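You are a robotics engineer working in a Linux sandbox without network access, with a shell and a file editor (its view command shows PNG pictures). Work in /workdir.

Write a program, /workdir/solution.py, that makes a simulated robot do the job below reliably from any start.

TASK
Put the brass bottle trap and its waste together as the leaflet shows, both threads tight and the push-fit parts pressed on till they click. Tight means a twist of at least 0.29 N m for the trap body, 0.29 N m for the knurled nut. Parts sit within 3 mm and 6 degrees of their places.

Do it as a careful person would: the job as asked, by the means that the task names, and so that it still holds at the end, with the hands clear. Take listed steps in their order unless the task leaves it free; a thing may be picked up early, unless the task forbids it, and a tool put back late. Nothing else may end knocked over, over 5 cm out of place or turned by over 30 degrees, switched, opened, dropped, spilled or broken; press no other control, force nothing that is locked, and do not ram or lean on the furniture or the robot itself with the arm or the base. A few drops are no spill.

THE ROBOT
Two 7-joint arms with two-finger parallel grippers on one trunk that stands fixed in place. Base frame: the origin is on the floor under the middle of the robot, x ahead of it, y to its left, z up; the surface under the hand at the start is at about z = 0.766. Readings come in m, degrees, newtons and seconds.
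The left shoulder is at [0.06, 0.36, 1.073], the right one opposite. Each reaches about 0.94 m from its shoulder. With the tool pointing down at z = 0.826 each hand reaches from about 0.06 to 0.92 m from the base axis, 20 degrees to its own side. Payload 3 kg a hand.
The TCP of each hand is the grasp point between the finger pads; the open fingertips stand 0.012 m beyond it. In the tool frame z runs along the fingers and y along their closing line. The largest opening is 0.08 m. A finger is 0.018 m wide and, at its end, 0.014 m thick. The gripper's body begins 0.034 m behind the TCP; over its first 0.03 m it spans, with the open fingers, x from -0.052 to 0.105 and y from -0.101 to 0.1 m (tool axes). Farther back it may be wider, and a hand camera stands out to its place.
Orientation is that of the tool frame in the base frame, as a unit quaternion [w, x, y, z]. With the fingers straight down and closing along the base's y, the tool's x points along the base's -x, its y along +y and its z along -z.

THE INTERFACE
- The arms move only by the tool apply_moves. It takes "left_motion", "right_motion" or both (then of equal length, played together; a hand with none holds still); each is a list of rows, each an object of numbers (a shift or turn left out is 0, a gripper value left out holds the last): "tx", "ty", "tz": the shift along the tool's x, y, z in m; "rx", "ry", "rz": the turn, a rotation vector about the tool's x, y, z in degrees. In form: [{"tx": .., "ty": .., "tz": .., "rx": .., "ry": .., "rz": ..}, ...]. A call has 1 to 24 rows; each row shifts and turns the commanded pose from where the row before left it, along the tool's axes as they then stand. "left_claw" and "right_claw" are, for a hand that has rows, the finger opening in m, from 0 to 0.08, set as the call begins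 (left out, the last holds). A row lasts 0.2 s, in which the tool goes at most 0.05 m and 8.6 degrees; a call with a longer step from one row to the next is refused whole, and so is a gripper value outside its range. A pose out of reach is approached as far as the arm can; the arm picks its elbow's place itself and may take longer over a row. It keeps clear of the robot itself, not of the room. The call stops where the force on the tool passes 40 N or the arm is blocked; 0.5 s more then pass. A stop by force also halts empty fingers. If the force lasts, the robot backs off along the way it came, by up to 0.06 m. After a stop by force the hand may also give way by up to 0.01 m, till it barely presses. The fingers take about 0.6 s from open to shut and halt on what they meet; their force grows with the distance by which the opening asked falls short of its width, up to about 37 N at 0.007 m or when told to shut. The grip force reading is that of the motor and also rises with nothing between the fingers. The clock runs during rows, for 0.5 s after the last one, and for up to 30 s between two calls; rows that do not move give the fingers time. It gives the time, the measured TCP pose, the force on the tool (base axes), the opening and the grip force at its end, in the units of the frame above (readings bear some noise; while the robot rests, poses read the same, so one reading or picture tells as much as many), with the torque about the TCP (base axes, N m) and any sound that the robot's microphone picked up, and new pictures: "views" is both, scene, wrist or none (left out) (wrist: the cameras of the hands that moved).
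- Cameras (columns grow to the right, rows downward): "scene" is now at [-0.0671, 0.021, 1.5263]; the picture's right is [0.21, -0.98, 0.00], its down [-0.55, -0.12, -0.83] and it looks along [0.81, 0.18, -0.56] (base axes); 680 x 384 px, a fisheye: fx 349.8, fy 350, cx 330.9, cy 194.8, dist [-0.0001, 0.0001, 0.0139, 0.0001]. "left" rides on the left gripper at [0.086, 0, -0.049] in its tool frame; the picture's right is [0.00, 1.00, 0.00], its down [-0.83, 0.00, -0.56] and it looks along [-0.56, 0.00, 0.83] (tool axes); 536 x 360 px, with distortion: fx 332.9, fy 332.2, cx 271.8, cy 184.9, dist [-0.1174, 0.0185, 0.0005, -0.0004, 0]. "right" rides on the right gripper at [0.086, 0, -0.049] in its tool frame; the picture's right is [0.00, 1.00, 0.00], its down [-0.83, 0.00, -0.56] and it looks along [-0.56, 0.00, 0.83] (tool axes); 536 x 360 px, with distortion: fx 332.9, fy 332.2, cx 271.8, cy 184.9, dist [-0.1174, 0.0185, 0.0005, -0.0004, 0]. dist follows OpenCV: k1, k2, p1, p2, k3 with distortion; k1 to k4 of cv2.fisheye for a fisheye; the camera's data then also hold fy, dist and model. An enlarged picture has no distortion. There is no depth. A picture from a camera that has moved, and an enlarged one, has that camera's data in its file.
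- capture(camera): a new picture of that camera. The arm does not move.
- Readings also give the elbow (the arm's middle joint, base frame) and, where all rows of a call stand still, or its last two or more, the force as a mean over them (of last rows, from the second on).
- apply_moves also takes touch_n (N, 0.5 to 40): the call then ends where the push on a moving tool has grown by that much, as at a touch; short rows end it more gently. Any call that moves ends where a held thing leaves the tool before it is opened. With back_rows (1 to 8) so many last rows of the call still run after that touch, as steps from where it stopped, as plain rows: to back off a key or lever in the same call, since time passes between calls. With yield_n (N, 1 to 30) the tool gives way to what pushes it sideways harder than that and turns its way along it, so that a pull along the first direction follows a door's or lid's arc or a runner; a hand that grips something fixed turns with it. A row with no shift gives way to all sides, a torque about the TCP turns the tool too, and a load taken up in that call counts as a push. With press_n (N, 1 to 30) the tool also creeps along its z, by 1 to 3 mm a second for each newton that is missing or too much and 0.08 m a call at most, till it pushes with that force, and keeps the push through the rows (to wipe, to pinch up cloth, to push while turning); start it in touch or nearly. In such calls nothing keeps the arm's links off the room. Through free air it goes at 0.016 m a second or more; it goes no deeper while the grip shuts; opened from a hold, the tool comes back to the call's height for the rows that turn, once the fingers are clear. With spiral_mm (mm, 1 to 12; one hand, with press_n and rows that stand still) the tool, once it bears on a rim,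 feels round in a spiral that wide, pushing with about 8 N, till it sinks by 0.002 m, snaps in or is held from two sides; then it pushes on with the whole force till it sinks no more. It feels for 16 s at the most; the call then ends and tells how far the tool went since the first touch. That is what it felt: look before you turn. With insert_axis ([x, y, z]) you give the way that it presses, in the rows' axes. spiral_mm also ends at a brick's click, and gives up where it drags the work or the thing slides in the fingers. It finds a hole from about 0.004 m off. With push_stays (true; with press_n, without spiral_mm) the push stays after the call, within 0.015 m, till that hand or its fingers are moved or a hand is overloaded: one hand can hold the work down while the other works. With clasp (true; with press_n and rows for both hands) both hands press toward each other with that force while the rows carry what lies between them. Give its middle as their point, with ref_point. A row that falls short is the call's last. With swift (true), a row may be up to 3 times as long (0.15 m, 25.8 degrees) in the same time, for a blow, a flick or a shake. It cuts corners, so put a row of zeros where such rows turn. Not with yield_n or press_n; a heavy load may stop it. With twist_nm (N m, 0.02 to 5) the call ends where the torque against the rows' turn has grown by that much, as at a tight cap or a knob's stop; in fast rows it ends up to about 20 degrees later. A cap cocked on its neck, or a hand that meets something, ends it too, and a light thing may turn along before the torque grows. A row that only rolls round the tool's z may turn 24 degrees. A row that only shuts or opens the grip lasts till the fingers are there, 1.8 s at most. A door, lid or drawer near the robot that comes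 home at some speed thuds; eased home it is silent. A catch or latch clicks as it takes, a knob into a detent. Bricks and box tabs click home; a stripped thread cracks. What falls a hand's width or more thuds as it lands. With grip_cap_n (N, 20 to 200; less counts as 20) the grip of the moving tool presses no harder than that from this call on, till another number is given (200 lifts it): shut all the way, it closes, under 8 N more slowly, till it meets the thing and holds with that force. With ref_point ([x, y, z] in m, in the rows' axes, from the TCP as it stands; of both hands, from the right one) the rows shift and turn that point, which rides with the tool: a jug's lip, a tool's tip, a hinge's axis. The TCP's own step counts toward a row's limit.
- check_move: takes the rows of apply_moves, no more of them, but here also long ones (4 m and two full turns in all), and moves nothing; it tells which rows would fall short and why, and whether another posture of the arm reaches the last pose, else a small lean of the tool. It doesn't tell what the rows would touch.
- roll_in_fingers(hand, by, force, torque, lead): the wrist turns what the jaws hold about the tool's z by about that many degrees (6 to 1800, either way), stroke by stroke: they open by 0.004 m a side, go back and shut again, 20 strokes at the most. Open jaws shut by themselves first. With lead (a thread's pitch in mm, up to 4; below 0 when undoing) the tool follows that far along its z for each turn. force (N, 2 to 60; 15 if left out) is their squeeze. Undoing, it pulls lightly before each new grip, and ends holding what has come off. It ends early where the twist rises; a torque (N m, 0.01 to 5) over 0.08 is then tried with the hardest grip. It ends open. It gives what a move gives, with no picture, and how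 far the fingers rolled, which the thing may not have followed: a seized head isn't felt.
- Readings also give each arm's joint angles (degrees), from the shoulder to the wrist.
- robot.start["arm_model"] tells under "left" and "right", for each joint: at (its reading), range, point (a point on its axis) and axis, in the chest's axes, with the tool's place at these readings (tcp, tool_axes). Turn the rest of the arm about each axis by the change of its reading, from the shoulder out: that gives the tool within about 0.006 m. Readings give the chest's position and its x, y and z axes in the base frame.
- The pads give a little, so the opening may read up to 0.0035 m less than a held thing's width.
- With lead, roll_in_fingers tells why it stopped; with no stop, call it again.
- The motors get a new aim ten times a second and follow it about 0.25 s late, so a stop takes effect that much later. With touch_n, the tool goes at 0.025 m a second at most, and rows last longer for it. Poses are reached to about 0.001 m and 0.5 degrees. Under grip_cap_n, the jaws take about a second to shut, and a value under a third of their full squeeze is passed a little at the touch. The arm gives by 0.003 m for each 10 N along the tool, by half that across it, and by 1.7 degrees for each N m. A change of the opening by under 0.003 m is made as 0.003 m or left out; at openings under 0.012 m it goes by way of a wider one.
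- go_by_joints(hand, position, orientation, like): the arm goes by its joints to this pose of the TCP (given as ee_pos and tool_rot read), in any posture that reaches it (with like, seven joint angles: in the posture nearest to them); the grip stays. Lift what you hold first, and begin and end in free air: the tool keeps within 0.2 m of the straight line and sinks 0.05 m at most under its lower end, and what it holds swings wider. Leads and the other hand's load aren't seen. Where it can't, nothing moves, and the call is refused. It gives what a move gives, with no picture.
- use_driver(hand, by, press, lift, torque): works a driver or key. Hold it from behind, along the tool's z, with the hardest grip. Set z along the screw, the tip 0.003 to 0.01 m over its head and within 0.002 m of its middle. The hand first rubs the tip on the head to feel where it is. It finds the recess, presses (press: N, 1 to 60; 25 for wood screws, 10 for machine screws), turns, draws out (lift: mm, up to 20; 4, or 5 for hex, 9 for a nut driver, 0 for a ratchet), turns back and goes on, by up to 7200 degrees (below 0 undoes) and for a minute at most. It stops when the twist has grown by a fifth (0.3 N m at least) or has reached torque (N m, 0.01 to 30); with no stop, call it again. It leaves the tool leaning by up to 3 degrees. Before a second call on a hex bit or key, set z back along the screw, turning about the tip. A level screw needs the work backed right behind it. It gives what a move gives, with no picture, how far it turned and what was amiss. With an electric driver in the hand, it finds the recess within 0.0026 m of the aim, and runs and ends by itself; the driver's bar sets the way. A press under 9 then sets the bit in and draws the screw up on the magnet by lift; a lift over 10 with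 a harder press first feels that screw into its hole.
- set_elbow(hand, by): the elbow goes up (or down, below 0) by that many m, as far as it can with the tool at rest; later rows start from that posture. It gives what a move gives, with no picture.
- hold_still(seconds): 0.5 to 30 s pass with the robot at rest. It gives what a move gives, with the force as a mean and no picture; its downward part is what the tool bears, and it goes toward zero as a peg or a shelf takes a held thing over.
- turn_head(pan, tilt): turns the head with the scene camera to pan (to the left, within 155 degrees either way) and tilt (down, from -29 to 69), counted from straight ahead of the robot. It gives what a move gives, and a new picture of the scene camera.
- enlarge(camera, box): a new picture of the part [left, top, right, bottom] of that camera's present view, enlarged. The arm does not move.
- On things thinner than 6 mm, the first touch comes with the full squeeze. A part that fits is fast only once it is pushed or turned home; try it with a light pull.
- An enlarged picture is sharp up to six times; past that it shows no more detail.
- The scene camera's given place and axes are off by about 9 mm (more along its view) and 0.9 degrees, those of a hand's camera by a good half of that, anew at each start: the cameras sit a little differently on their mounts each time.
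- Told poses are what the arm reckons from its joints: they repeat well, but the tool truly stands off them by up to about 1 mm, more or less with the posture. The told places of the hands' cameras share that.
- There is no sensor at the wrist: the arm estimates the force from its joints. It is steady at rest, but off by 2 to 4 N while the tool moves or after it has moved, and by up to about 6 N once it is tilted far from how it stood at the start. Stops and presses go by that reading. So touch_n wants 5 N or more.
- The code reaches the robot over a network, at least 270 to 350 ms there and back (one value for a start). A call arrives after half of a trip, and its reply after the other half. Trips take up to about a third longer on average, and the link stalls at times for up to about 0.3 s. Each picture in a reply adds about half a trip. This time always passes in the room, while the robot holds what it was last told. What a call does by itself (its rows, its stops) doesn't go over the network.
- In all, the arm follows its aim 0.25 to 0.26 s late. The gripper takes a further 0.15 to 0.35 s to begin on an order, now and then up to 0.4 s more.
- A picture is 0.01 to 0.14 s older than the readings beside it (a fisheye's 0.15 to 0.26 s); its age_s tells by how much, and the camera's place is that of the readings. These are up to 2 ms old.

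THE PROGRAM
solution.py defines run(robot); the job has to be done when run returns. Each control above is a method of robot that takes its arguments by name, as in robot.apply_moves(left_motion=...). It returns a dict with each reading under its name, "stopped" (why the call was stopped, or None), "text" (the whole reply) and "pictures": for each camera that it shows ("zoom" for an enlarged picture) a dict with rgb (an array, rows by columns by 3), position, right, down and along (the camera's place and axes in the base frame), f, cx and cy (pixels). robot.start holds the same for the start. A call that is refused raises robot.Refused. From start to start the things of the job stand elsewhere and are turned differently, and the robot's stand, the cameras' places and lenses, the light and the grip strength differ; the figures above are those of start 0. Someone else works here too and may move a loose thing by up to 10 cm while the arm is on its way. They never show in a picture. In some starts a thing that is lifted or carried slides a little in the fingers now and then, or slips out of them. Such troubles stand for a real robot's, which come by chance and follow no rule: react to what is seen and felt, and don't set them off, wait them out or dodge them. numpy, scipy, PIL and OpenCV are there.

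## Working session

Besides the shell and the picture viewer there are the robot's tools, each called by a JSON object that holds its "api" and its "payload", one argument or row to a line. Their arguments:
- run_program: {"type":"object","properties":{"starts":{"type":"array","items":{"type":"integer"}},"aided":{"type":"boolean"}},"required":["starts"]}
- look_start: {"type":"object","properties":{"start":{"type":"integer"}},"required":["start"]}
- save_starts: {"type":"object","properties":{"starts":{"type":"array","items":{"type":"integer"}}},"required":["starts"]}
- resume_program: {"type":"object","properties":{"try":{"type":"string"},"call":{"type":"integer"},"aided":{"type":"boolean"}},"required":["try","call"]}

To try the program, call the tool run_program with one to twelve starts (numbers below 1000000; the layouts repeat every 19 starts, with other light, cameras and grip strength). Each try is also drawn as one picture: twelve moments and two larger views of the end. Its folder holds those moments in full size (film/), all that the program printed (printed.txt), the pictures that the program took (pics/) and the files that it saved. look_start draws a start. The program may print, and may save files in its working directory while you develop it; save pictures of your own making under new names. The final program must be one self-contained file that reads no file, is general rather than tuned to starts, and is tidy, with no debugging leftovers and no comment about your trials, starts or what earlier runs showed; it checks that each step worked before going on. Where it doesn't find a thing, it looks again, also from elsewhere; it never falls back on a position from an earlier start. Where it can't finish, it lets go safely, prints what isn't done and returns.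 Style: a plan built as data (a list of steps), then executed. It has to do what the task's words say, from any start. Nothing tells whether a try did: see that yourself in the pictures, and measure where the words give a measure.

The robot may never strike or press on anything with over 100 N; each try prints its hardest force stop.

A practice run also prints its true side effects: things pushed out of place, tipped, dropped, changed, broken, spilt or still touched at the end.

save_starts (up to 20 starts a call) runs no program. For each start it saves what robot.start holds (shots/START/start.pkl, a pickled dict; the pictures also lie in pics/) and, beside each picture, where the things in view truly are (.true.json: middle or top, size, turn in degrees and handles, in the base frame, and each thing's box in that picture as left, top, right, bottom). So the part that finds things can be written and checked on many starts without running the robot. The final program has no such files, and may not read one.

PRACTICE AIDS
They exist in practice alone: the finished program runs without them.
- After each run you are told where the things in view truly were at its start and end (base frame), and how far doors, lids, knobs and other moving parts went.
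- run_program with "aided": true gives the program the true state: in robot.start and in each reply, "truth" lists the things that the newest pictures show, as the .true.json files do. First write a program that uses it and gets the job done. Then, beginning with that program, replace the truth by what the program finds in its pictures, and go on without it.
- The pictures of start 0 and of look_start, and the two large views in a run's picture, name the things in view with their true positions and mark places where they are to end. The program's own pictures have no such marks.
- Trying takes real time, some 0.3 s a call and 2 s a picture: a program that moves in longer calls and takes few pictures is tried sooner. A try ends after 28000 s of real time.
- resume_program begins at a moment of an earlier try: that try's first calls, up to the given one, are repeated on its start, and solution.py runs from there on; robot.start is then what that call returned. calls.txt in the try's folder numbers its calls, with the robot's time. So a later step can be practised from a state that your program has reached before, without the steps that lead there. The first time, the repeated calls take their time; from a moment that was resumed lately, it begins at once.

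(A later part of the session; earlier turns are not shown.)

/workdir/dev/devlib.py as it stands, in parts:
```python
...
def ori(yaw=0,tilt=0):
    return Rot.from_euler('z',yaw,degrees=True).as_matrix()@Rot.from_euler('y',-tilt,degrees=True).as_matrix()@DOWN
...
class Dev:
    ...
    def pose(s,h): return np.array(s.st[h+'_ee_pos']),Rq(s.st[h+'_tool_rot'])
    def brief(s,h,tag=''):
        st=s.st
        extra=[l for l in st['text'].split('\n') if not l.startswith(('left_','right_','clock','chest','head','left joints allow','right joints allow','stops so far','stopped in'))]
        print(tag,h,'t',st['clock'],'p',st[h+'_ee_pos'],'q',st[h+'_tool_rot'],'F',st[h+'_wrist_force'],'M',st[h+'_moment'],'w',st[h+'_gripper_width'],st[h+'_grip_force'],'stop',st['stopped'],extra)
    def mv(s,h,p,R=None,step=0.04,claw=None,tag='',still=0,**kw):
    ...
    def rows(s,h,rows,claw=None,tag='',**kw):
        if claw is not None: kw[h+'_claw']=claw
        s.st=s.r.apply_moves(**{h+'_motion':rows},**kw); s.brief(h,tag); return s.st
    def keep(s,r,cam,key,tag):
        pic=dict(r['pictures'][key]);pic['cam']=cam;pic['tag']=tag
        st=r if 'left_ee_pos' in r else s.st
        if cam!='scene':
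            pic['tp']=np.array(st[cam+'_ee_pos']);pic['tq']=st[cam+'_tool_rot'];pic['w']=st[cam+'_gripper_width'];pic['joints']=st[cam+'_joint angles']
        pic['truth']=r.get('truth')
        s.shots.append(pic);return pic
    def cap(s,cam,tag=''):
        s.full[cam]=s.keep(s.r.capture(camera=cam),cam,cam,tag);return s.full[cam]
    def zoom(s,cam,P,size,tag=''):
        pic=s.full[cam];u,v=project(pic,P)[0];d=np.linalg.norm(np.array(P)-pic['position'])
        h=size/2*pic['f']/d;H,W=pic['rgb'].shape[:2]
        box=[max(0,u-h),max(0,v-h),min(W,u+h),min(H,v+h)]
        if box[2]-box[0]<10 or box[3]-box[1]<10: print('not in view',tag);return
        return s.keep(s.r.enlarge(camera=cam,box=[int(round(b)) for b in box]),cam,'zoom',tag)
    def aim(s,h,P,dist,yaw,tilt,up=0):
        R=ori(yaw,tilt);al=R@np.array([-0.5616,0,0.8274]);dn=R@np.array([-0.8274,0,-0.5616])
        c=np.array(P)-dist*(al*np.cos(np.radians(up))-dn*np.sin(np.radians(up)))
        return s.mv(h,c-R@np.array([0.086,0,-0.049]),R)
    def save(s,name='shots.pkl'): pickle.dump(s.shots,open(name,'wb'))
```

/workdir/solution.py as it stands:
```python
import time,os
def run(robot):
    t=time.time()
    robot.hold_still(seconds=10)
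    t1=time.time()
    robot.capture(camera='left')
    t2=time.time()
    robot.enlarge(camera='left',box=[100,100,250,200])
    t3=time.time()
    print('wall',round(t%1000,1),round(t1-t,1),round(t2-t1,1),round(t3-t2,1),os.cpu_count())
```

```bash
cd /workdir; cut -c1-420 runs/013_start0/printed.txt | tail -32; grep -n "black\|boss" runs/011_start0/solution.py | head; sed -n '/^def run/,$p' runs/011_start0/solution.py; sed -n '/^def run/,$p' runs/012_start0/solution.py
```

```text
turn5 left t 159.8 p [0.5831, 0.1241, 0.9124] q [0.0, 0.703, 0.711, 0.001] F [-0.3, -4.0, 3.0] M [0.0, 0.03, 0.01] w 0.0408 37.1 stop None []
turn5 left t 162.4 p [0.5823, 0.1251, 0.912] q [0.0, 1.0, 0.005, 0.001] F [-2.1, 1.4, 5.7] M [-0.07, -0.02, -0.02] w 0.0408 36.8 stop None []
 left t 164.6 p [0.5822, 0.1251, 0.9119] q [0.0, 1.0, 0.005, 0.001] F [0.9, 0.3, 1.2] M [-0.03, 0.05, 0.01] w 0.0498 0.1 stop None []
 left t 167.3 p [0.5838, 0.1247, 0.9127] q [0.004, -0.009, 1.0, 0.0] F [-1.6, 0.3, 5.0] M [0.22, -0.08, 0.06] w 0.05 0.0 stop None []
 left t 169.5 p [0.5839, 0.1249, 0.9127] q [0.004, -0.008, 1.0, 0.0] F [-1.2, -0.4, 6.0] M [0.25, -0.12, 0.07] w 0.0408 36.6 stop None []
turn6 left t 172.1 p [0.583, 0.1241, 0.9122] q [0.001, 0.703, 0.711, -0.001] F [3.5, -2.1, 5.2] M [0.09, 0.52, -0.03] w 0.0408 37.2 stop None []
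turn6 left t 174.8 p [0.5821, 0.1249, 0.9118] q [0.0, 1.0, 0.005, 0.002] F [-0.9, -0.6, 4.7] M [0.11, 0.1, 0.04] w 0.0408 37.0 stop None []
 left t 177.4 p [0.5821, 0.1249, 0.9118] q [0.0, 1.0, 0.004, 0.002] F [1.8, -1.8, 0.2] M [0.18, 0.16, 0.02] w 0.0498 0.0 stop None []
 left t 180.0 p [0.5836, 0.1253, 0.9125] q [0.002, -0.009, 1.0, 0.0] F [0.1, -1.2, 5.3] M [0.29, 0.12, 0.09] w 0.0498 0.1 stop None []
 left t 182.0 p [0.5837, 0.125, 0.9126] q [0.003, -0.006, 1.0, 0.0] F [0.0, -2.1, 4.3] M [0.32, 0.2, 0.1] w 0.0406 36.8 stop None []
turn7 left t 184.6 p [0.5832, 0.1242, 0.9119] q [-0.001, 0.702, 0.712, 0.002] F [1.2, -1.3, 4.2] M [0.18, 0.06, 0.04] w 0.0406 36.9 stop None []
turn7 left t 187.2 p [0.5824, 0.1248, 0.9115] q [0.0, 1.0, 0.006, 0.002] F [-2.6, -0.8, 2.8] M [-0.01, 0.07, 0.13] w 0.0406 37.4 stop None []
 left t 188.9 p [0.5833, 0.125, 0.9114] q [0.0, 1.0, 0.004, 0.001] F [1.1, 0.2, -0.4] M [-0.15, 0.19, 0.06] w 0.0507 0.1 stop None []
 left t 191.5 p [0.5829, 0.1251, 0.9115] q [0.001, -0.007, 1.0, 0.0] F [1.8, -0.8, 0.7] M [-0.01, 0.26, 0.04] w 0.0507 0.0 stop None []
 left t 193.4 p [0.583, 0.1249, 0.9116] q [0.001, -0.003, 1.0, 0.0] F [1.1, -0.6, 3.5] M [0.08, 0.23, -0.01] w 0.0406 37.3 stop None []
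turn8 left t 196.1 p [0.583, 0.1249, 0.9111] q [0.001, 0.705, 0.709, -0.001] F [0.7, 0.3, 5.5] M [0.07, 0.26, 0.06] w 0.0406 37.3 stop None []
turn8 left t 198.7 p [0.5831, 0.1249, 0.9106] q [0.0, 1.0, 0.003, 0.003] F [-0.4, 0.3, 6.1] M [0.04, -0.03, 0.03] w 0.0406 36.6 stop None []
 left t 200.8 p [0.5831, 0.1249, 0.9105] q [0.0, 1.0, 0.004, 0.003] F [0.0, 0.0, 0.3] M [0.02, -0.07, 0.06] w 0.0507 0.1 stop None []
 left t 203.4 p [0.5842, 0.1247, 0.9114] q [0.004, -0.008, 1.0, 0.0] F [1.0, 1.1, 5.3] M [0.01, 0.08, -0.03] w 0.0508 0.4 stop None []
 left t 205.7 p [0.5842, 0.1247, 0.9115] q [0.003, -0.008, 1.0, 0.0] F [2.0, -0.2, 6.2] M [0.11, 0.13, -0.12] w 0.0408 36.9 stop None []
turn9 left t 208.8 p [0.583, 0.1237, 0.911] q [0.001, 0.703, 0.711, 0.0] F [0.2, -3.5, 5.9] M [0.06, 0.33, 0.07] w 0.0408 36.9 stop None []
turn9 left t 211.4 p [0.582, 0.1248, 0.9105] q [0.0, 1.0, 0.005, 0.002] F [-3.3, 0.9, 6.5] M [0.13, 0.06, 0.12] w 0.0408 36.8 stop None []
 left t 213.7 p [0.582, 0.1248, 0.9104] q [0.0, 1.0, 0.007, 0.003] F [-0.4, -0.2, 2.2] M [0.11, 0.05, 0.12] w 0.0498 0.0 stop None []
 left t 216.3 p [0.5839, 0.125, 0.9109] q [0.004, -0.007, 1.0, 0.0] F [1.9, -2.4, 5.0] M [0.31, -0.06, 0.01] w 0.0498 0.2 stop None []
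 left t 217.7 p [0.5834, 0.1248, 0.911] q [0.004, -0.008, 1.0, -0.001] F [-0.9, -1.3, 5.2] M [0.11, -0.05, -0.1] w 0.0408 36.5 stop None []
turn10 left t 220.3 p [0.5829, 0.1242, 0.9107] q [0.001, 0.702, 0.712, -0.001] F [1.8, -0.8, 2.6] M [0.04, 0.38, 0.18] w 0.0408 37.1 stop None []
turn10 left t 222.8 p [0.5828, 0.1246, 0.9104] q [0.0, 0.976, 0.22, 0.002] F [0.8, -0.2, 0.1] M [0.01, 0.09, 0.16] w 0.0405 36.0 stop stopped in row 8 (left hand): the torque grew by the amount asked; the commanded pose is now the measured one []
[{'name': 'trap body', 'centre': [0.583, 0.109, 0.879], 'size': [0.084, 0.053, 0.066], 'yaw': -90.0, 'tilt': 0, 'foot_top_z': [0.846, 0.912]}, {'name': 'trap bottle', 'centre': [0.583, 0.125, 0.816], 'size': [0.11, 0.11, 0.083], 'yaw': -90.0, 'tilt': 0, 'foot_top_z': [0.775, 0.858]}]
more left t 224.7 p [0.5827, 0.1246, 0.9103] q [0.0, 0.981, 0.195, 0.002] F [1.4, -2.2, 0.1] M [0.13, 0.05, 0.19] w 0.0401 35.1 stop None []
more left t 226.2 p [0.5826, 0.1246, 0.9103] q [0.0, 0.985, 0.172, 0.002] F [0.6, -1.7, 0.8] M [0.02, -0.01, 0.33] w 0.0401 34.3 stop None []
more left t 227.6 p [0.5826, 0.1246, 0.9103] q [0.0, 0.989, 0.146, 0.001] F [-0.4, -0.7, -0.7] M [-0.01, -0.06, 0.52] w 0.0401 35.0 stop None []
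[{'name': 'trap body', 'centre': [0.582, 0.109, 0.879], 'size': [0.084, 0.053, 0.066], 'yaw': -96.0, 'tilt': 0, 'foot_top_z': [0.846, 0.912]}, {'name': 'trap bottle', 'centre': [0.583, 0.125, 0.816], 'size': [0.11, 0.11, 0.083], 'yaw': -90.0, 'tilt': 0, 'foot_top_z': [0.775, 0.858]}]
def run(robot):
    d=Dev(robot)
    def zm(tag):
        r=robot.enlarge(camera='left',box=[100,170,440,360]);d.keep(r,'left','zoom','%s z%.1f w%.1f'%(tag,d.pose('left')[0][2]*1e3,d.st['left_gripper_width']*1e3))
    e=np.array([0,-0.0236,0])
    p=np.array([0.528,0.2597,0.803])+e
    d.mv('left',p+[0,0,0.02],ori(0,0),claw=0.016)
    d.mv('left',p,ori(0,0),step=0.004);d.mv('left',p,ori(0,0),step=0.004)
    d.rows('left',[dict(tz=0.0006)]*16,touch_n=5,tag='touch')
    d.rows('left',[dict(tx=0)]*6,claw=0,tag='grip',grip_cap_n=20)
    zm('grip')
    d.rows('left',[dict(tz=-0.001)]*6,tag='lift');zm('lift')
    d.rows('left',[dict(tz=-0.01)]*9,tag='lift');zm('lift')
    if d.st['left_gripper_width']<0.002: return d.save()
    b=np.array([0.583,0.1247,0.885])+e
    d.mv('left',b,ori(0,0),step=0.03);zm('over')
    d.mv('left',b-[0,0,0.009],ori(0,0),step=0.003);d.mv('left',b-[0,0,0.009],ori(0,0),step=0.003);zm('over')
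    d.rows('left',[dict(tz=0.0006)]*16,touch_n=5,tag='touch');zm('touch')
    d.rows('left',[dict(tx=0)]*4,claw=0.014,tag='open');zm('open')
    d.rows('left',[dict(tz=-0.005)]*6,tag='lift');zm('after')
    d.save()
def run(robot):
    d=Dev(robot)
    def zm(tag,box=[60,80,480,360]):
        r=robot.enlarge(camera='left',box=box);d.keep(r,'left','zoom','%s z%.1f w%.1f'%(tag,d.pose('left')[0][2]*1e3,d.st['left_gripper_width']*1e3))
    d.mv('left',[0.66,0.2892,0.92],ori(0,0),claw=0.06)
    p=np.array([0.683,0.2892,0.8405])
    d.mv('left',p+[0,0,0.03],ori(0,0))
    d.mv('left',p,ori(0,0),step=0.005);d.mv('left',p,ori(0,0),step=0.004)
    d.rows('left',[dict(tx=0)]*6,claw=0,tag='grip',grip_cap_n=200)
    zm('grip')
    d.mv('left',p+[0,0,0.10],ori(0,0),step=0.015,still=2);zm('lift')
    b=np.array([0.583,0.1247,0.935])
    d.mv('left',b,ori(0,0),step=0.02);d.mv('left',b-[0,0,0.006],ori(0,0),step=0.003);zm('over')
    d.rows('left',[dict(tz=0.001)]*20,touch_n=7,tag='touch');zm('touch')
    for k in range(4):
        d.rows('left',[dict(rz=10)]*6,press_n=5,twist_nm=0.5,tag='turn')
        if d.st['stopped']: break
    zm('turned')
    d.save()
```

```bash
cd /workdir; cut -c1-220 runs/013_start0/printed.txt | head -26;  cut -c1-220 runs/012_start0/printed.txt | tail -9
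```

```text
 left t 91.8 p [0.5829, 0.1251, 0.9195] q [-0.001, 0.865, -0.502, -0.001] F [-1.0, -1.6, 1.0] M [0.05, -0.08, 0.04] w 0.0502 0.1 stop None []
 left t 95.2 p [0.5825, 0.1249, 0.9179] q [-0.001, -0.003, 1.0, -0.001] F [1.4, -2.0, 1.2] M [0.25, 0.16, 0.01] w 0.0502 0.0 stop None []
 left t 96.6 p [0.5825, 0.125, 0.918] q [-0.001, -0.002, 1.0, -0.001] F [0.4, 1.3, -0.2] M [0.14, 0.11, 0.0] w 0.0406 36.6 stop None []
turn0 left t 99.6 p [0.583, 0.1254, 0.9175] q [-0.001, 0.706, 0.708, 0.0] F [-0.3, 1.2, 5.5] M [0.21, -0.02, 0.09] w 0.0406 37.6 stop None []
turn0 left t 102.2 p [0.5836, 0.1252, 0.9171] q [0.0, 1.0, 0.004, 0.003] F [0.1, 1.0, 5.1] M [0.02, 0.02, 0.05] w 0.0406 37.3 stop None []
 left t 104.3 p [0.5836, 0.1252, 0.9171] q [0.0, 1.0, 0.004, 0.003] F [-0.1, -0.9, -0.1] M [0.03, 0.01, 0.07] w 0.0507 0.1 stop None []
 left t 106.9 p [0.5828, 0.1248, 0.9141] q [-0.001, -0.003, 1.0, -0.001] F [-0.8, 0.9, -1.5] M [-0.07, -0.17, 0.05] w 0.0507 0.0 stop None []
 left t 108.8 p [0.5829, 0.1249, 0.9142] q [-0.001, 0.0, 1.0, -0.001] F [-0.3, 0.4, -1.2] M [-0.04, -0.14, 0.07] w 0.0408 37.3 stop None []
turn1 left t 111.5 p [0.583, 0.125, 0.9136] q [-0.001, 0.707, 0.707, 0.0] F [-1.2, 0.5, 6.8] M [0.01, 0.12, -0.02] w 0.0408 36.9 stop None []
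turn1 left t 114.5 p [0.5832, 0.1248, 0.9129] q [0.0, 1.0, 0.002, 0.003] F [2.9, -0.4, 5.3] M [0.14, 0.22, 0.07] w 0.0408 36.6 stop None []
 left t 116.8 p [0.5832, 0.1248, 0.9129] q [0.0, 1.0, 0.002, 0.003] F [1.1, -1.3, 1.3] M [0.12, 0.16, 0.06] w 0.0498 0.0 stop None []
 left t 119.4 p [0.5833, 0.1246, 0.9137] q [0.001, -0.007, 1.0, 0.0] F [2.4, -0.1, 5.9] M [0.12, 0.06, 0.03] w 0.0498 0.0 stop None []
 left t 120.8 p [0.5832, 0.125, 0.9138] q [0.001, -0.006, 1.0, 0.001] F [0.8, -1.4, -0.1] M [0.19, -0.04, 0.09] w 0.0408 36.6 stop stopped in row 1 (left hand): the force on the tool passed its limit at 40 N (the reading
turn2 left t 124.2 p [0.583, 0.1239, 0.913] q [0.001, 0.705, 0.709, 0.001] F [-2.5, -3.8, 5.7] M [0.15, 0.16, 0.05] w 0.041 1.2 stop None []
turn2 left t 126.8 p [0.5834, 0.1252, 0.9127] q [0.0, 1.0, 0.002, 0.001] F [-0.5, -0.7, 5.8] M [0.03, 0.09, -0.06] w 0.041 1.0 stop None []
 left t 128.9 p [0.5834, 0.1252, 0.9127] q [0.0, 1.0, 0.001, 0.0] F [0.4, -1.9, 0.3] M [0.02, 0.02, 0.02] w 0.05 0.0 stop None []
 left t 131.5 p [0.5837, 0.125, 0.9137] q [0.003, -0.007, 1.0, 0.0] F [2.5, -0.6, 4.1] M [0.12, 0.12, -0.01] w 0.05 0.1 stop None []
 left t 133.4 p [0.5836, 0.1252, 0.9137] q [0.003, -0.008, 1.0, 0.0] F [-0.1, -0.5, 5.3] M [0.18, 0.05, -0.04] w 0.0405 37.4 stop None []
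turn3 left t 136.5 p [0.5827, 0.1243, 0.9129] q [0.0, 0.704, 0.71, -0.001] F [-0.7, -5.0, 5.4] M [0.28, 0.53, 0.03] w 0.0405 36.9 stop None []
turn3 left t 139.1 p [0.582, 0.1249, 0.9125] q [0.0, 1.0, 0.005, 0.0] F [-3.6, -0.5, 5.0] M [0.13, -0.22, 0.04] w 0.0405 36.7 stop None []
 left t 141.1 p [0.582, 0.125, 0.9125] q [0.0, 1.0, 0.005, 0.0] F [-1.2, -2.1, 0.5] M [0.16, -0.24, 0.1] w 0.0503 0.0 stop None []
 left t 143.8 p [0.5841, 0.125, 0.9132] q [0.003, -0.007, 1.0, 0.0] F [-0.5, -1.3, 4.3] M [0.23, -0.12, 0.04] w 0.0505 0.1 stop None []
 left t 145.7 p [0.5836, 0.1249, 0.9132] q [0.002, -0.005, 1.0, 0.0] F [-1.3, -1.9, 4.7] M [0.38, 0.06, 0.05] w 0.0408 36.4 stop None []
turn4 left t 148.3 p [0.5828, 0.1242, 0.9126] q [0.001, 0.702, 0.713, -0.001] F [1.6, 0.9, 3.9] M [-0.04, 0.55, 0.09] w 0.0408 36.8 stop None []
turn4 left t 151.0 p [0.5822, 0.1249, 0.9121] q [0.0, 1.0, 0.004, 0.001] F [-0.4, -1.8, 4.3] M [0.29, 0.2, 0.1] w 0.0408 37.1 stop None []
 left t 153.0 p [0.5822, 0.125, 0.9121] q [0.0, 1.0, 0.005, 0.001] F [2.4, -2.8, 0.3] M [0.3, 0.22, 0.07] w 0.0498 0.0 stop None []
grip left t 69.4 p [0.6834, 0.2894, 0.8408] q [0.003, 0.0, 1.0, -0.001] F [1.7, -0.3, 1.1] M [-0.02, 0.16, 0.07] w 0.0401 36.9 stop None []
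 left t 72.6 p [0.6833, 0.2887, 0.9401] q [-0.001, 0.0, 1.0, -0.001] F [1.1, -1.2, -6.2] M [0.1, 0.15, 0.03] w 0.0401 37.5 stop None []
 left t 75.9 p [0.5832, 0.1249, 0.9345] q [0.0, 0.001, 1.0, 0.001] F [-0.5, -0.1, -3.4] M [0.0, 0.05, 0.04] w 0.0401 37.3 stop None []
 left t 77.1 p [0.5825, 0.1248, 0.9287] q [0.0, 0.001, 1.0, 0.001] F [0.8, -0.7, -6.5] M [-0.04, 0.18, 0.13] w 0.0401 37.0 stop None []
touch left t 81.3 p [0.583, 0.1252, 0.918] q [-0.001, 0.0, 1.0, 0.0] F [-0.1, -1.5, -1.5] M [0.0, 0.04, 0.11] w 0.0401 36.5 stop stopped in row 14 (left hand): the force on the tool changed by as much as was asked; the c
turn left t 84.0 p [0.5829, 0.125, 0.9177] q [-0.001, 0.499, 0.867, 0.001] F [-0.1, 0.3, 0.8] M [0.12, -0.03, 0.12] w 0.0401 37.0 stop None []
turn left t 86.0 p [0.5827, 0.125, 0.9171] q [0.0, 0.866, 0.499, 0.0] F [-1.8, 0.3, 3.3] M [-0.01, -0.06, 0.04] w 0.0401 37.5 stop None []
turn left t 88.0 p [0.5827, 0.1251, 0.9168] q [0.0, 1.0, -0.004, 0.0] F [-1.5, 4.8, 3.0] M [-0.14, -0.06, -0.08] w 0.0401 37.2 stop None []
turn left t 90.1 p [0.5827, 0.1252, 0.9166] q [0.0, 0.866, -0.501, 0.0] F [-0.6, 2.0, 1.2] M [0.01, -0.01, -0.02] w 0.0401 36.8 stop None []
```

```bash
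cd /workdir; cat > dev/e4.py <<'E'
FL=np.diag([-1,-1,1.])
def quat(R):
    q=Rot.from_matrix(R).as_quat();return [float(q[3]),float(q[0]),float(q[1]),float(q[2])]
def run(robot):
    d=Dev(robot)
    T={t['name']:t for t in robot.start['truth']}
    B=np.array(T['black seal']['centre'][:2])-[-.055,.135] if 'black seal' in T else np.array(T['waste body']['centre'][:2])-[-.05,-.125]
    B=B.round(3);print('B',B)
    def P(x,y,z): return np.array([B[0]+x,B[1]+y-0.0003,z])
    def zm(h,tag,box=[60,80,480,360]):
        r=robot.enlarge(camera=h,box=box);d.keep(r,h,'zoom','%s z%.1f w%.1f'%(tag,d.pose(h)[0][2]*1e3,d.st[h+'_gripper_width']*1e3))
    def tr(*names):
        r=robot.capture(camera='scene');d.keep(r,'scene','scene','s')
        print('TRUTH',[(t['name'],t['centre'],t['yaw'],t['tilt'],t['foot_top_z']) for t in r['truth'] if t['name'] in names])
    def sz(p,size=0.3,tag='side'):
        d.cap('scene');d.zoom('scene',p,size,tag)
    def gj(h,p,R,like=None,tag='gj'):
        kw=dict(like=like) if like is not None else {}
        d.st=robot.go_by_joints(hand=h,position=[float(v) for v in p],orientation=quat(R),**kw);d.brief(h,tag);print('   q',d.st[h+'_joint angles'],d.st[h+'_elbow'])
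    def down(h,n,s,**kw):
        v=d.pose(h)[1].T@[0,0,-s];return d.rows(h,[dict(tx=v[0],ty=v[1],tz=v[2])]*n,**kw)
    def at(h,p,R,up=0.03,claw=None):
        d.mv(h,p+[0,0,up],R,claw=claw);d.mv(h,p,R,step=0.008);d.mv(h,p,R,step=0.004)
    def shut(h,cap=200): d.rows(h,[dict(tx=0)],claw=0,tag='grip',grip_cap_n=cap)
    def turn(h,deg,n,**kw):
        v=d.pose(h)[1].T@[0,0,-deg/n];return d.rows(h,[dict(rx=v[0],ry=v[1],rz=v[2])]*n,**kw)
    def push(h,tag):
        for f in (8,16,28):
            down(h,24,0.001,touch_n=f,tag='%s push%d'%(tag,f))
    def A():
        h='left';R=ori(-30,45)
        p=P(.175,.11,.867)
        d.mv(h,P(.08,.14,1.0),R,claw=0.05);at(h,p,R,0.05);print(d.st[h+'_joint angles']);shut(h);zm(h,'tube')
        d.mv(h,p+[0,0,.09],R,step=0.02)
        b=P(.1,.1645,.938);d.mv(h,b+[0,0,.02],R,step=.02);d.mv(h,b,R,step=.005);d.mv(h,b,R);sz(b,0.35)
        down(h,24,0.002,touch_n=7,tag='tube in')
        if not d.st['stopped']: down(h,24,0.002,touch_n=7,tag='tube in')
        push(h,'tube');d.rows(h,[dict(tx=0)],claw=0.05)
        d.mv(h,d.pose(h)[0]+[0,0,0.06],R);tr('inlet tube','trap body')
        top=.95
        R=ori(0,0);p=P(.022,.145,.7965);d.mv(h,P(0,.145,1.0),R);at(h,p,R,claw=0.052);shut(h,20)
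        d.mv(h,P(.022,.145,top),R,step=.03);b=P(.1,.1645,top);d.mv(h,b,R,step=.02);d.mv(h,b,R)
        for k in range(3):
            down(h,20,0.002,touch_n=6,tag='blue')
            if d.st['stopped']: break
        zm(h,'blue');d.rows(h,[dict(tx=0)],claw=0.052);d.mv(h,b+[0,0,.02],R);tr('blue washer','inlet tube')
        p=P(.037,-.19,.7945);d.mv(h,P(0,.1,top+.02),R);d.mv(h,P(.037,-.19,.9),R);at(h,p,R,claw=0.065);shut(h)
        d.mv(h,P(.02,-.19,top+.02),R,step=.03);d.mv(h,P(0,.1645,top+.02),R,step=.03);d.mv(h,b+[0,0,.005],R,step=.02);d.mv(h,b+[0,0,.005],R)
        for k in range(3):
            down(h,20,0.002,touch_n=6,tag='nut')
            if d.st['stopped']: break
        zm(h,'nut');d.rows(h,[dict(tx=0)],claw=0.065);d.mv(h,b+[0,0,.02],R);tr('blue washer','inlet tube','knurled nut')
        d.aim(h,P(.1,.1645,.85),0.2,0,20);d.cap(h);d.zoom(h,P(.1,.1645,.85),0.16,'nut')
    def Bx(wall):
        h='right';R=ori(0,0);w=P(-.05,-.125,0)
        if wall:
            e=np.array([0,-0.0236,0]);p=P(-.05,-.215,.803)+e;at(h,p,R,claw=0.018)
            down(h,16,0.0006,touch_n=5,tag='boss');shut(h,20);zm(h,'white');d.mv(h,p+[0,0,.06],R,step=.015);zm(h,'white')
            b=w+[0,0,.848]+e;d.mv(h,b+[0,0,.015],R,step=.02);d.mv(h,b,R,step=.005);d.mv(h,b,R)
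            down(h,24,0.0007,touch_n=5,tag='collar');zm(h,'white');d.rows(h,[dict(tx=0)],claw=0.016)
        else:
            p=P(-.05,-.215,.7955);at(h,p,R,claw=0.07);shut(h,20);zm(h,'white');d.mv(h,p+[0,0,.06],R,step=.015);zm(h,'white')
            b=w+[0,0,.843];d.mv(h,b+[0,0,.015],R,step=.02);d.mv(h,b,R,step=.005);d.mv(h,b,R)
            down(h,24,0.0007,touch_n=5,tag='seat');zm(h,'white');d.rows(h,[dict(tx=0)],claw=0.07)
        d.mv(h,b+[0,0,.03],R);zm(h,'after');tr('white seal')
        p=P(-.05,-.305,.7965);d.mv(h,p+[0,0,.08],R,claw=0.072);at(h,p,R);shut(h);d.mv(h,p+[0,0,.07],R,step=.02)
        b=w+[0,0,.853];d.mv(h,b+[0,0,.012],R,step=.03);d.mv(h,b,R,step=.005);d.mv(h,b,R);zm(h,'flange')
        push(h,'flange');zm(h,'flange');d.rows(h,[dict(tx=0)],claw=0.072);d.mv(h,b+[0,0,.02],R);tr('white seal','waste flange')
        p=P(.035,-.115,.809);d.mv(h,p+[0,0,.07],R,claw=0.04);at(h,p,R);shut(h);d.mv(h,p+[0,0,.08],R,step=.02)
        b=w+[0,0,.872];d.mv(h,b+[0,0,.012],R,step=.03);d.mv(h,b,R,step=.005);d.mv(h,b,R);zm(h,'hair')
        push(h,'hair');zm(h,'hair');d.rows(h,[dict(tx=0)],claw=0.04);d.mv(h,b+[0,0,.02],R);tr('hair catcher','waste flange')
        top=d.pose(h)[0][2]
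        p=P(.037,-.28,.7945);d.mv(h,p+[0,0,.1],R,claw=0.07);at(h,p,R);shut(h);d.mv(h,p+[0,0,.11],R,step=.02)
        b=w+[0,0,.885];d.mv(h,b+[0,0,.012],R,step=.03);d.mv(h,b,R,step=.005);d.mv(h,b,R);zm(h,'dome')
        down(h,24,0.001,touch_n=7,tag='dome')
        push(h,'dome');zm(h,'dome');d.rows(h,[dict(tx=0)],claw=0.07);d.mv(h,b+[0,0,.02],R);tr('hair catcher','waste dome')
        d.aim(h,w+[0,0,.83],0.16,0,25);d.cap(h);d.zoom(h,w+[0,0,.83],0.12,'end')
    def C():
        h='left';p=P(0,0,.93)
        for F,like,tilt in ((FL,[30,50,-30,90,70,100,30],58),(np.eye(3),[30,50,-30,90,70,100,-150],58)):
            try:
                gj(h,p+[0,0,.08],ori(-120,tilt)@F,like)
                d.mv(h,p,ori(-120,tilt)@F)
                sz(p+[0,0.03,.03],0.3)
                for k in range(2):
                    for j in range(2): turn(h,-55,7,tag='back');print('   q',d.st[h+'_joint angles'],d.st[h+'_elbow'])
                    if k==0: sz(p+[0,0.03,.03],0.4)
                    turn(h,110,14,tag='fwd');print('   q',d.st[h+'_joint angles'],d.st[h+'_elbow'])
                gj(h,P(0,.1,1.05),ori(0,0),[0,0,0,120,0,60,0])
            except robot.Refused as e: print('refused',e)
    def D(phase):
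        h='left';R=ori(0,0);e=np.array([0,-0.0236,0]);p=P(-.055,.135,.803)+e
        at(h,p,R,0.02,claw=0.016);down(h,16,0.0006,touch_n=5);shut(h,20);d.mv(h,p+[0,0,.09],R,step=.015)
        b=P(0,0,.876)+e;d.mv(h,b+[0,0,.01],R,step=.03);d.mv(h,b,R,step=.003);d.mv(h,b,R);down(h,16,0.0006,touch_n=5);d.rows(h,[dict(tx=0)],claw=0.014);d.mv(h,b+[0,0,.04],R)
        p=P(.1,.1645,.8425);d.mv(h,p+[0,0,.07],R,claw=.06);at(h,p,R);shut(h);d.mv(h,p+[0,0,.1],R,step=.02)
        R=ori(120,0);b=P(0,0,.93);d.mv(h,P(0,0,.9425),ori(0,0),step=.03)
        d.rows(h,[dict(rz=-phase/6)]*6);R=d.pose(h)[1];d.mv(h,b,R,step=.004);d.mv(h,b,R);down(h,20,0.001,touch_n=7,tag='touch')
        z=d.pose(h)[0][2];total=-phase;yaw=phase
        for k in range(9):
            n=int((yaw+120)/10)
            d.rows(h,[dict(rz=10,tz=0.0015/36)]*n,twist_nm=0.25,tag='turn%d'%k)
            Rn=d.pose(h)[1];y=np.degrees(np.arctan2(-Rn[1,0],-Rn[0,0]));total+=yaw-y;print('total',total)
            if d.st['stopped']: break
            z=d.pose(h)[0][2];zm(h,'t%d'%total,[140,220,400,360])
            d.rows(h,[dict(tx=0)]*3+[dict(rz=-20)]*12,claw=.05);d.mv(h,np.r_[b[:2],z+0.0],ori(120,0));shut(h);yaw=120
            down(h,1,0.0005)
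        tr('trap body','black seal')
        for j in range(4):
            d.rows(h,[dict(rz=1)]*2+[dict(tx=0)]*3,tag='more');tr('trap body')
            if abs(d.st['left_moment'][2])>0.45: break
        d.rows(h,[dict(tx=0)]*4,claw=.05,tag='open');tr('trap body')
    k=tuple(B)
    try:
        if k==(.583,.125): A()
        elif k==(.583,.075): Bx(False)
        elif k==(.633,.075): Bx(True)
        elif k==(.583,.025): C()
        elif k==(.583,-.025): D(0)
        elif k==(.683,.125): D(120)
    finally: d.save()
E
cat dev/devlib.py dev/e4.py > solution.py; python3 - <<'E'
import json
for s in (0,4,8,7,3,6):
    print(s,[t['name'] for t in json.load(open(f'/workdir/shots/{s}/pics/000_scene.true.json'))['things'] if t['name'] in('black seal','waste body')])
E
```

```text
0 ['black seal', 'waste body']
4 ['black seal', 'waste body']
8 ['black seal', 'waste body']
7 ['black seal', 'waste body']
3 ['black seal', 'waste body']
6 ['black seal', 'waste body']
```

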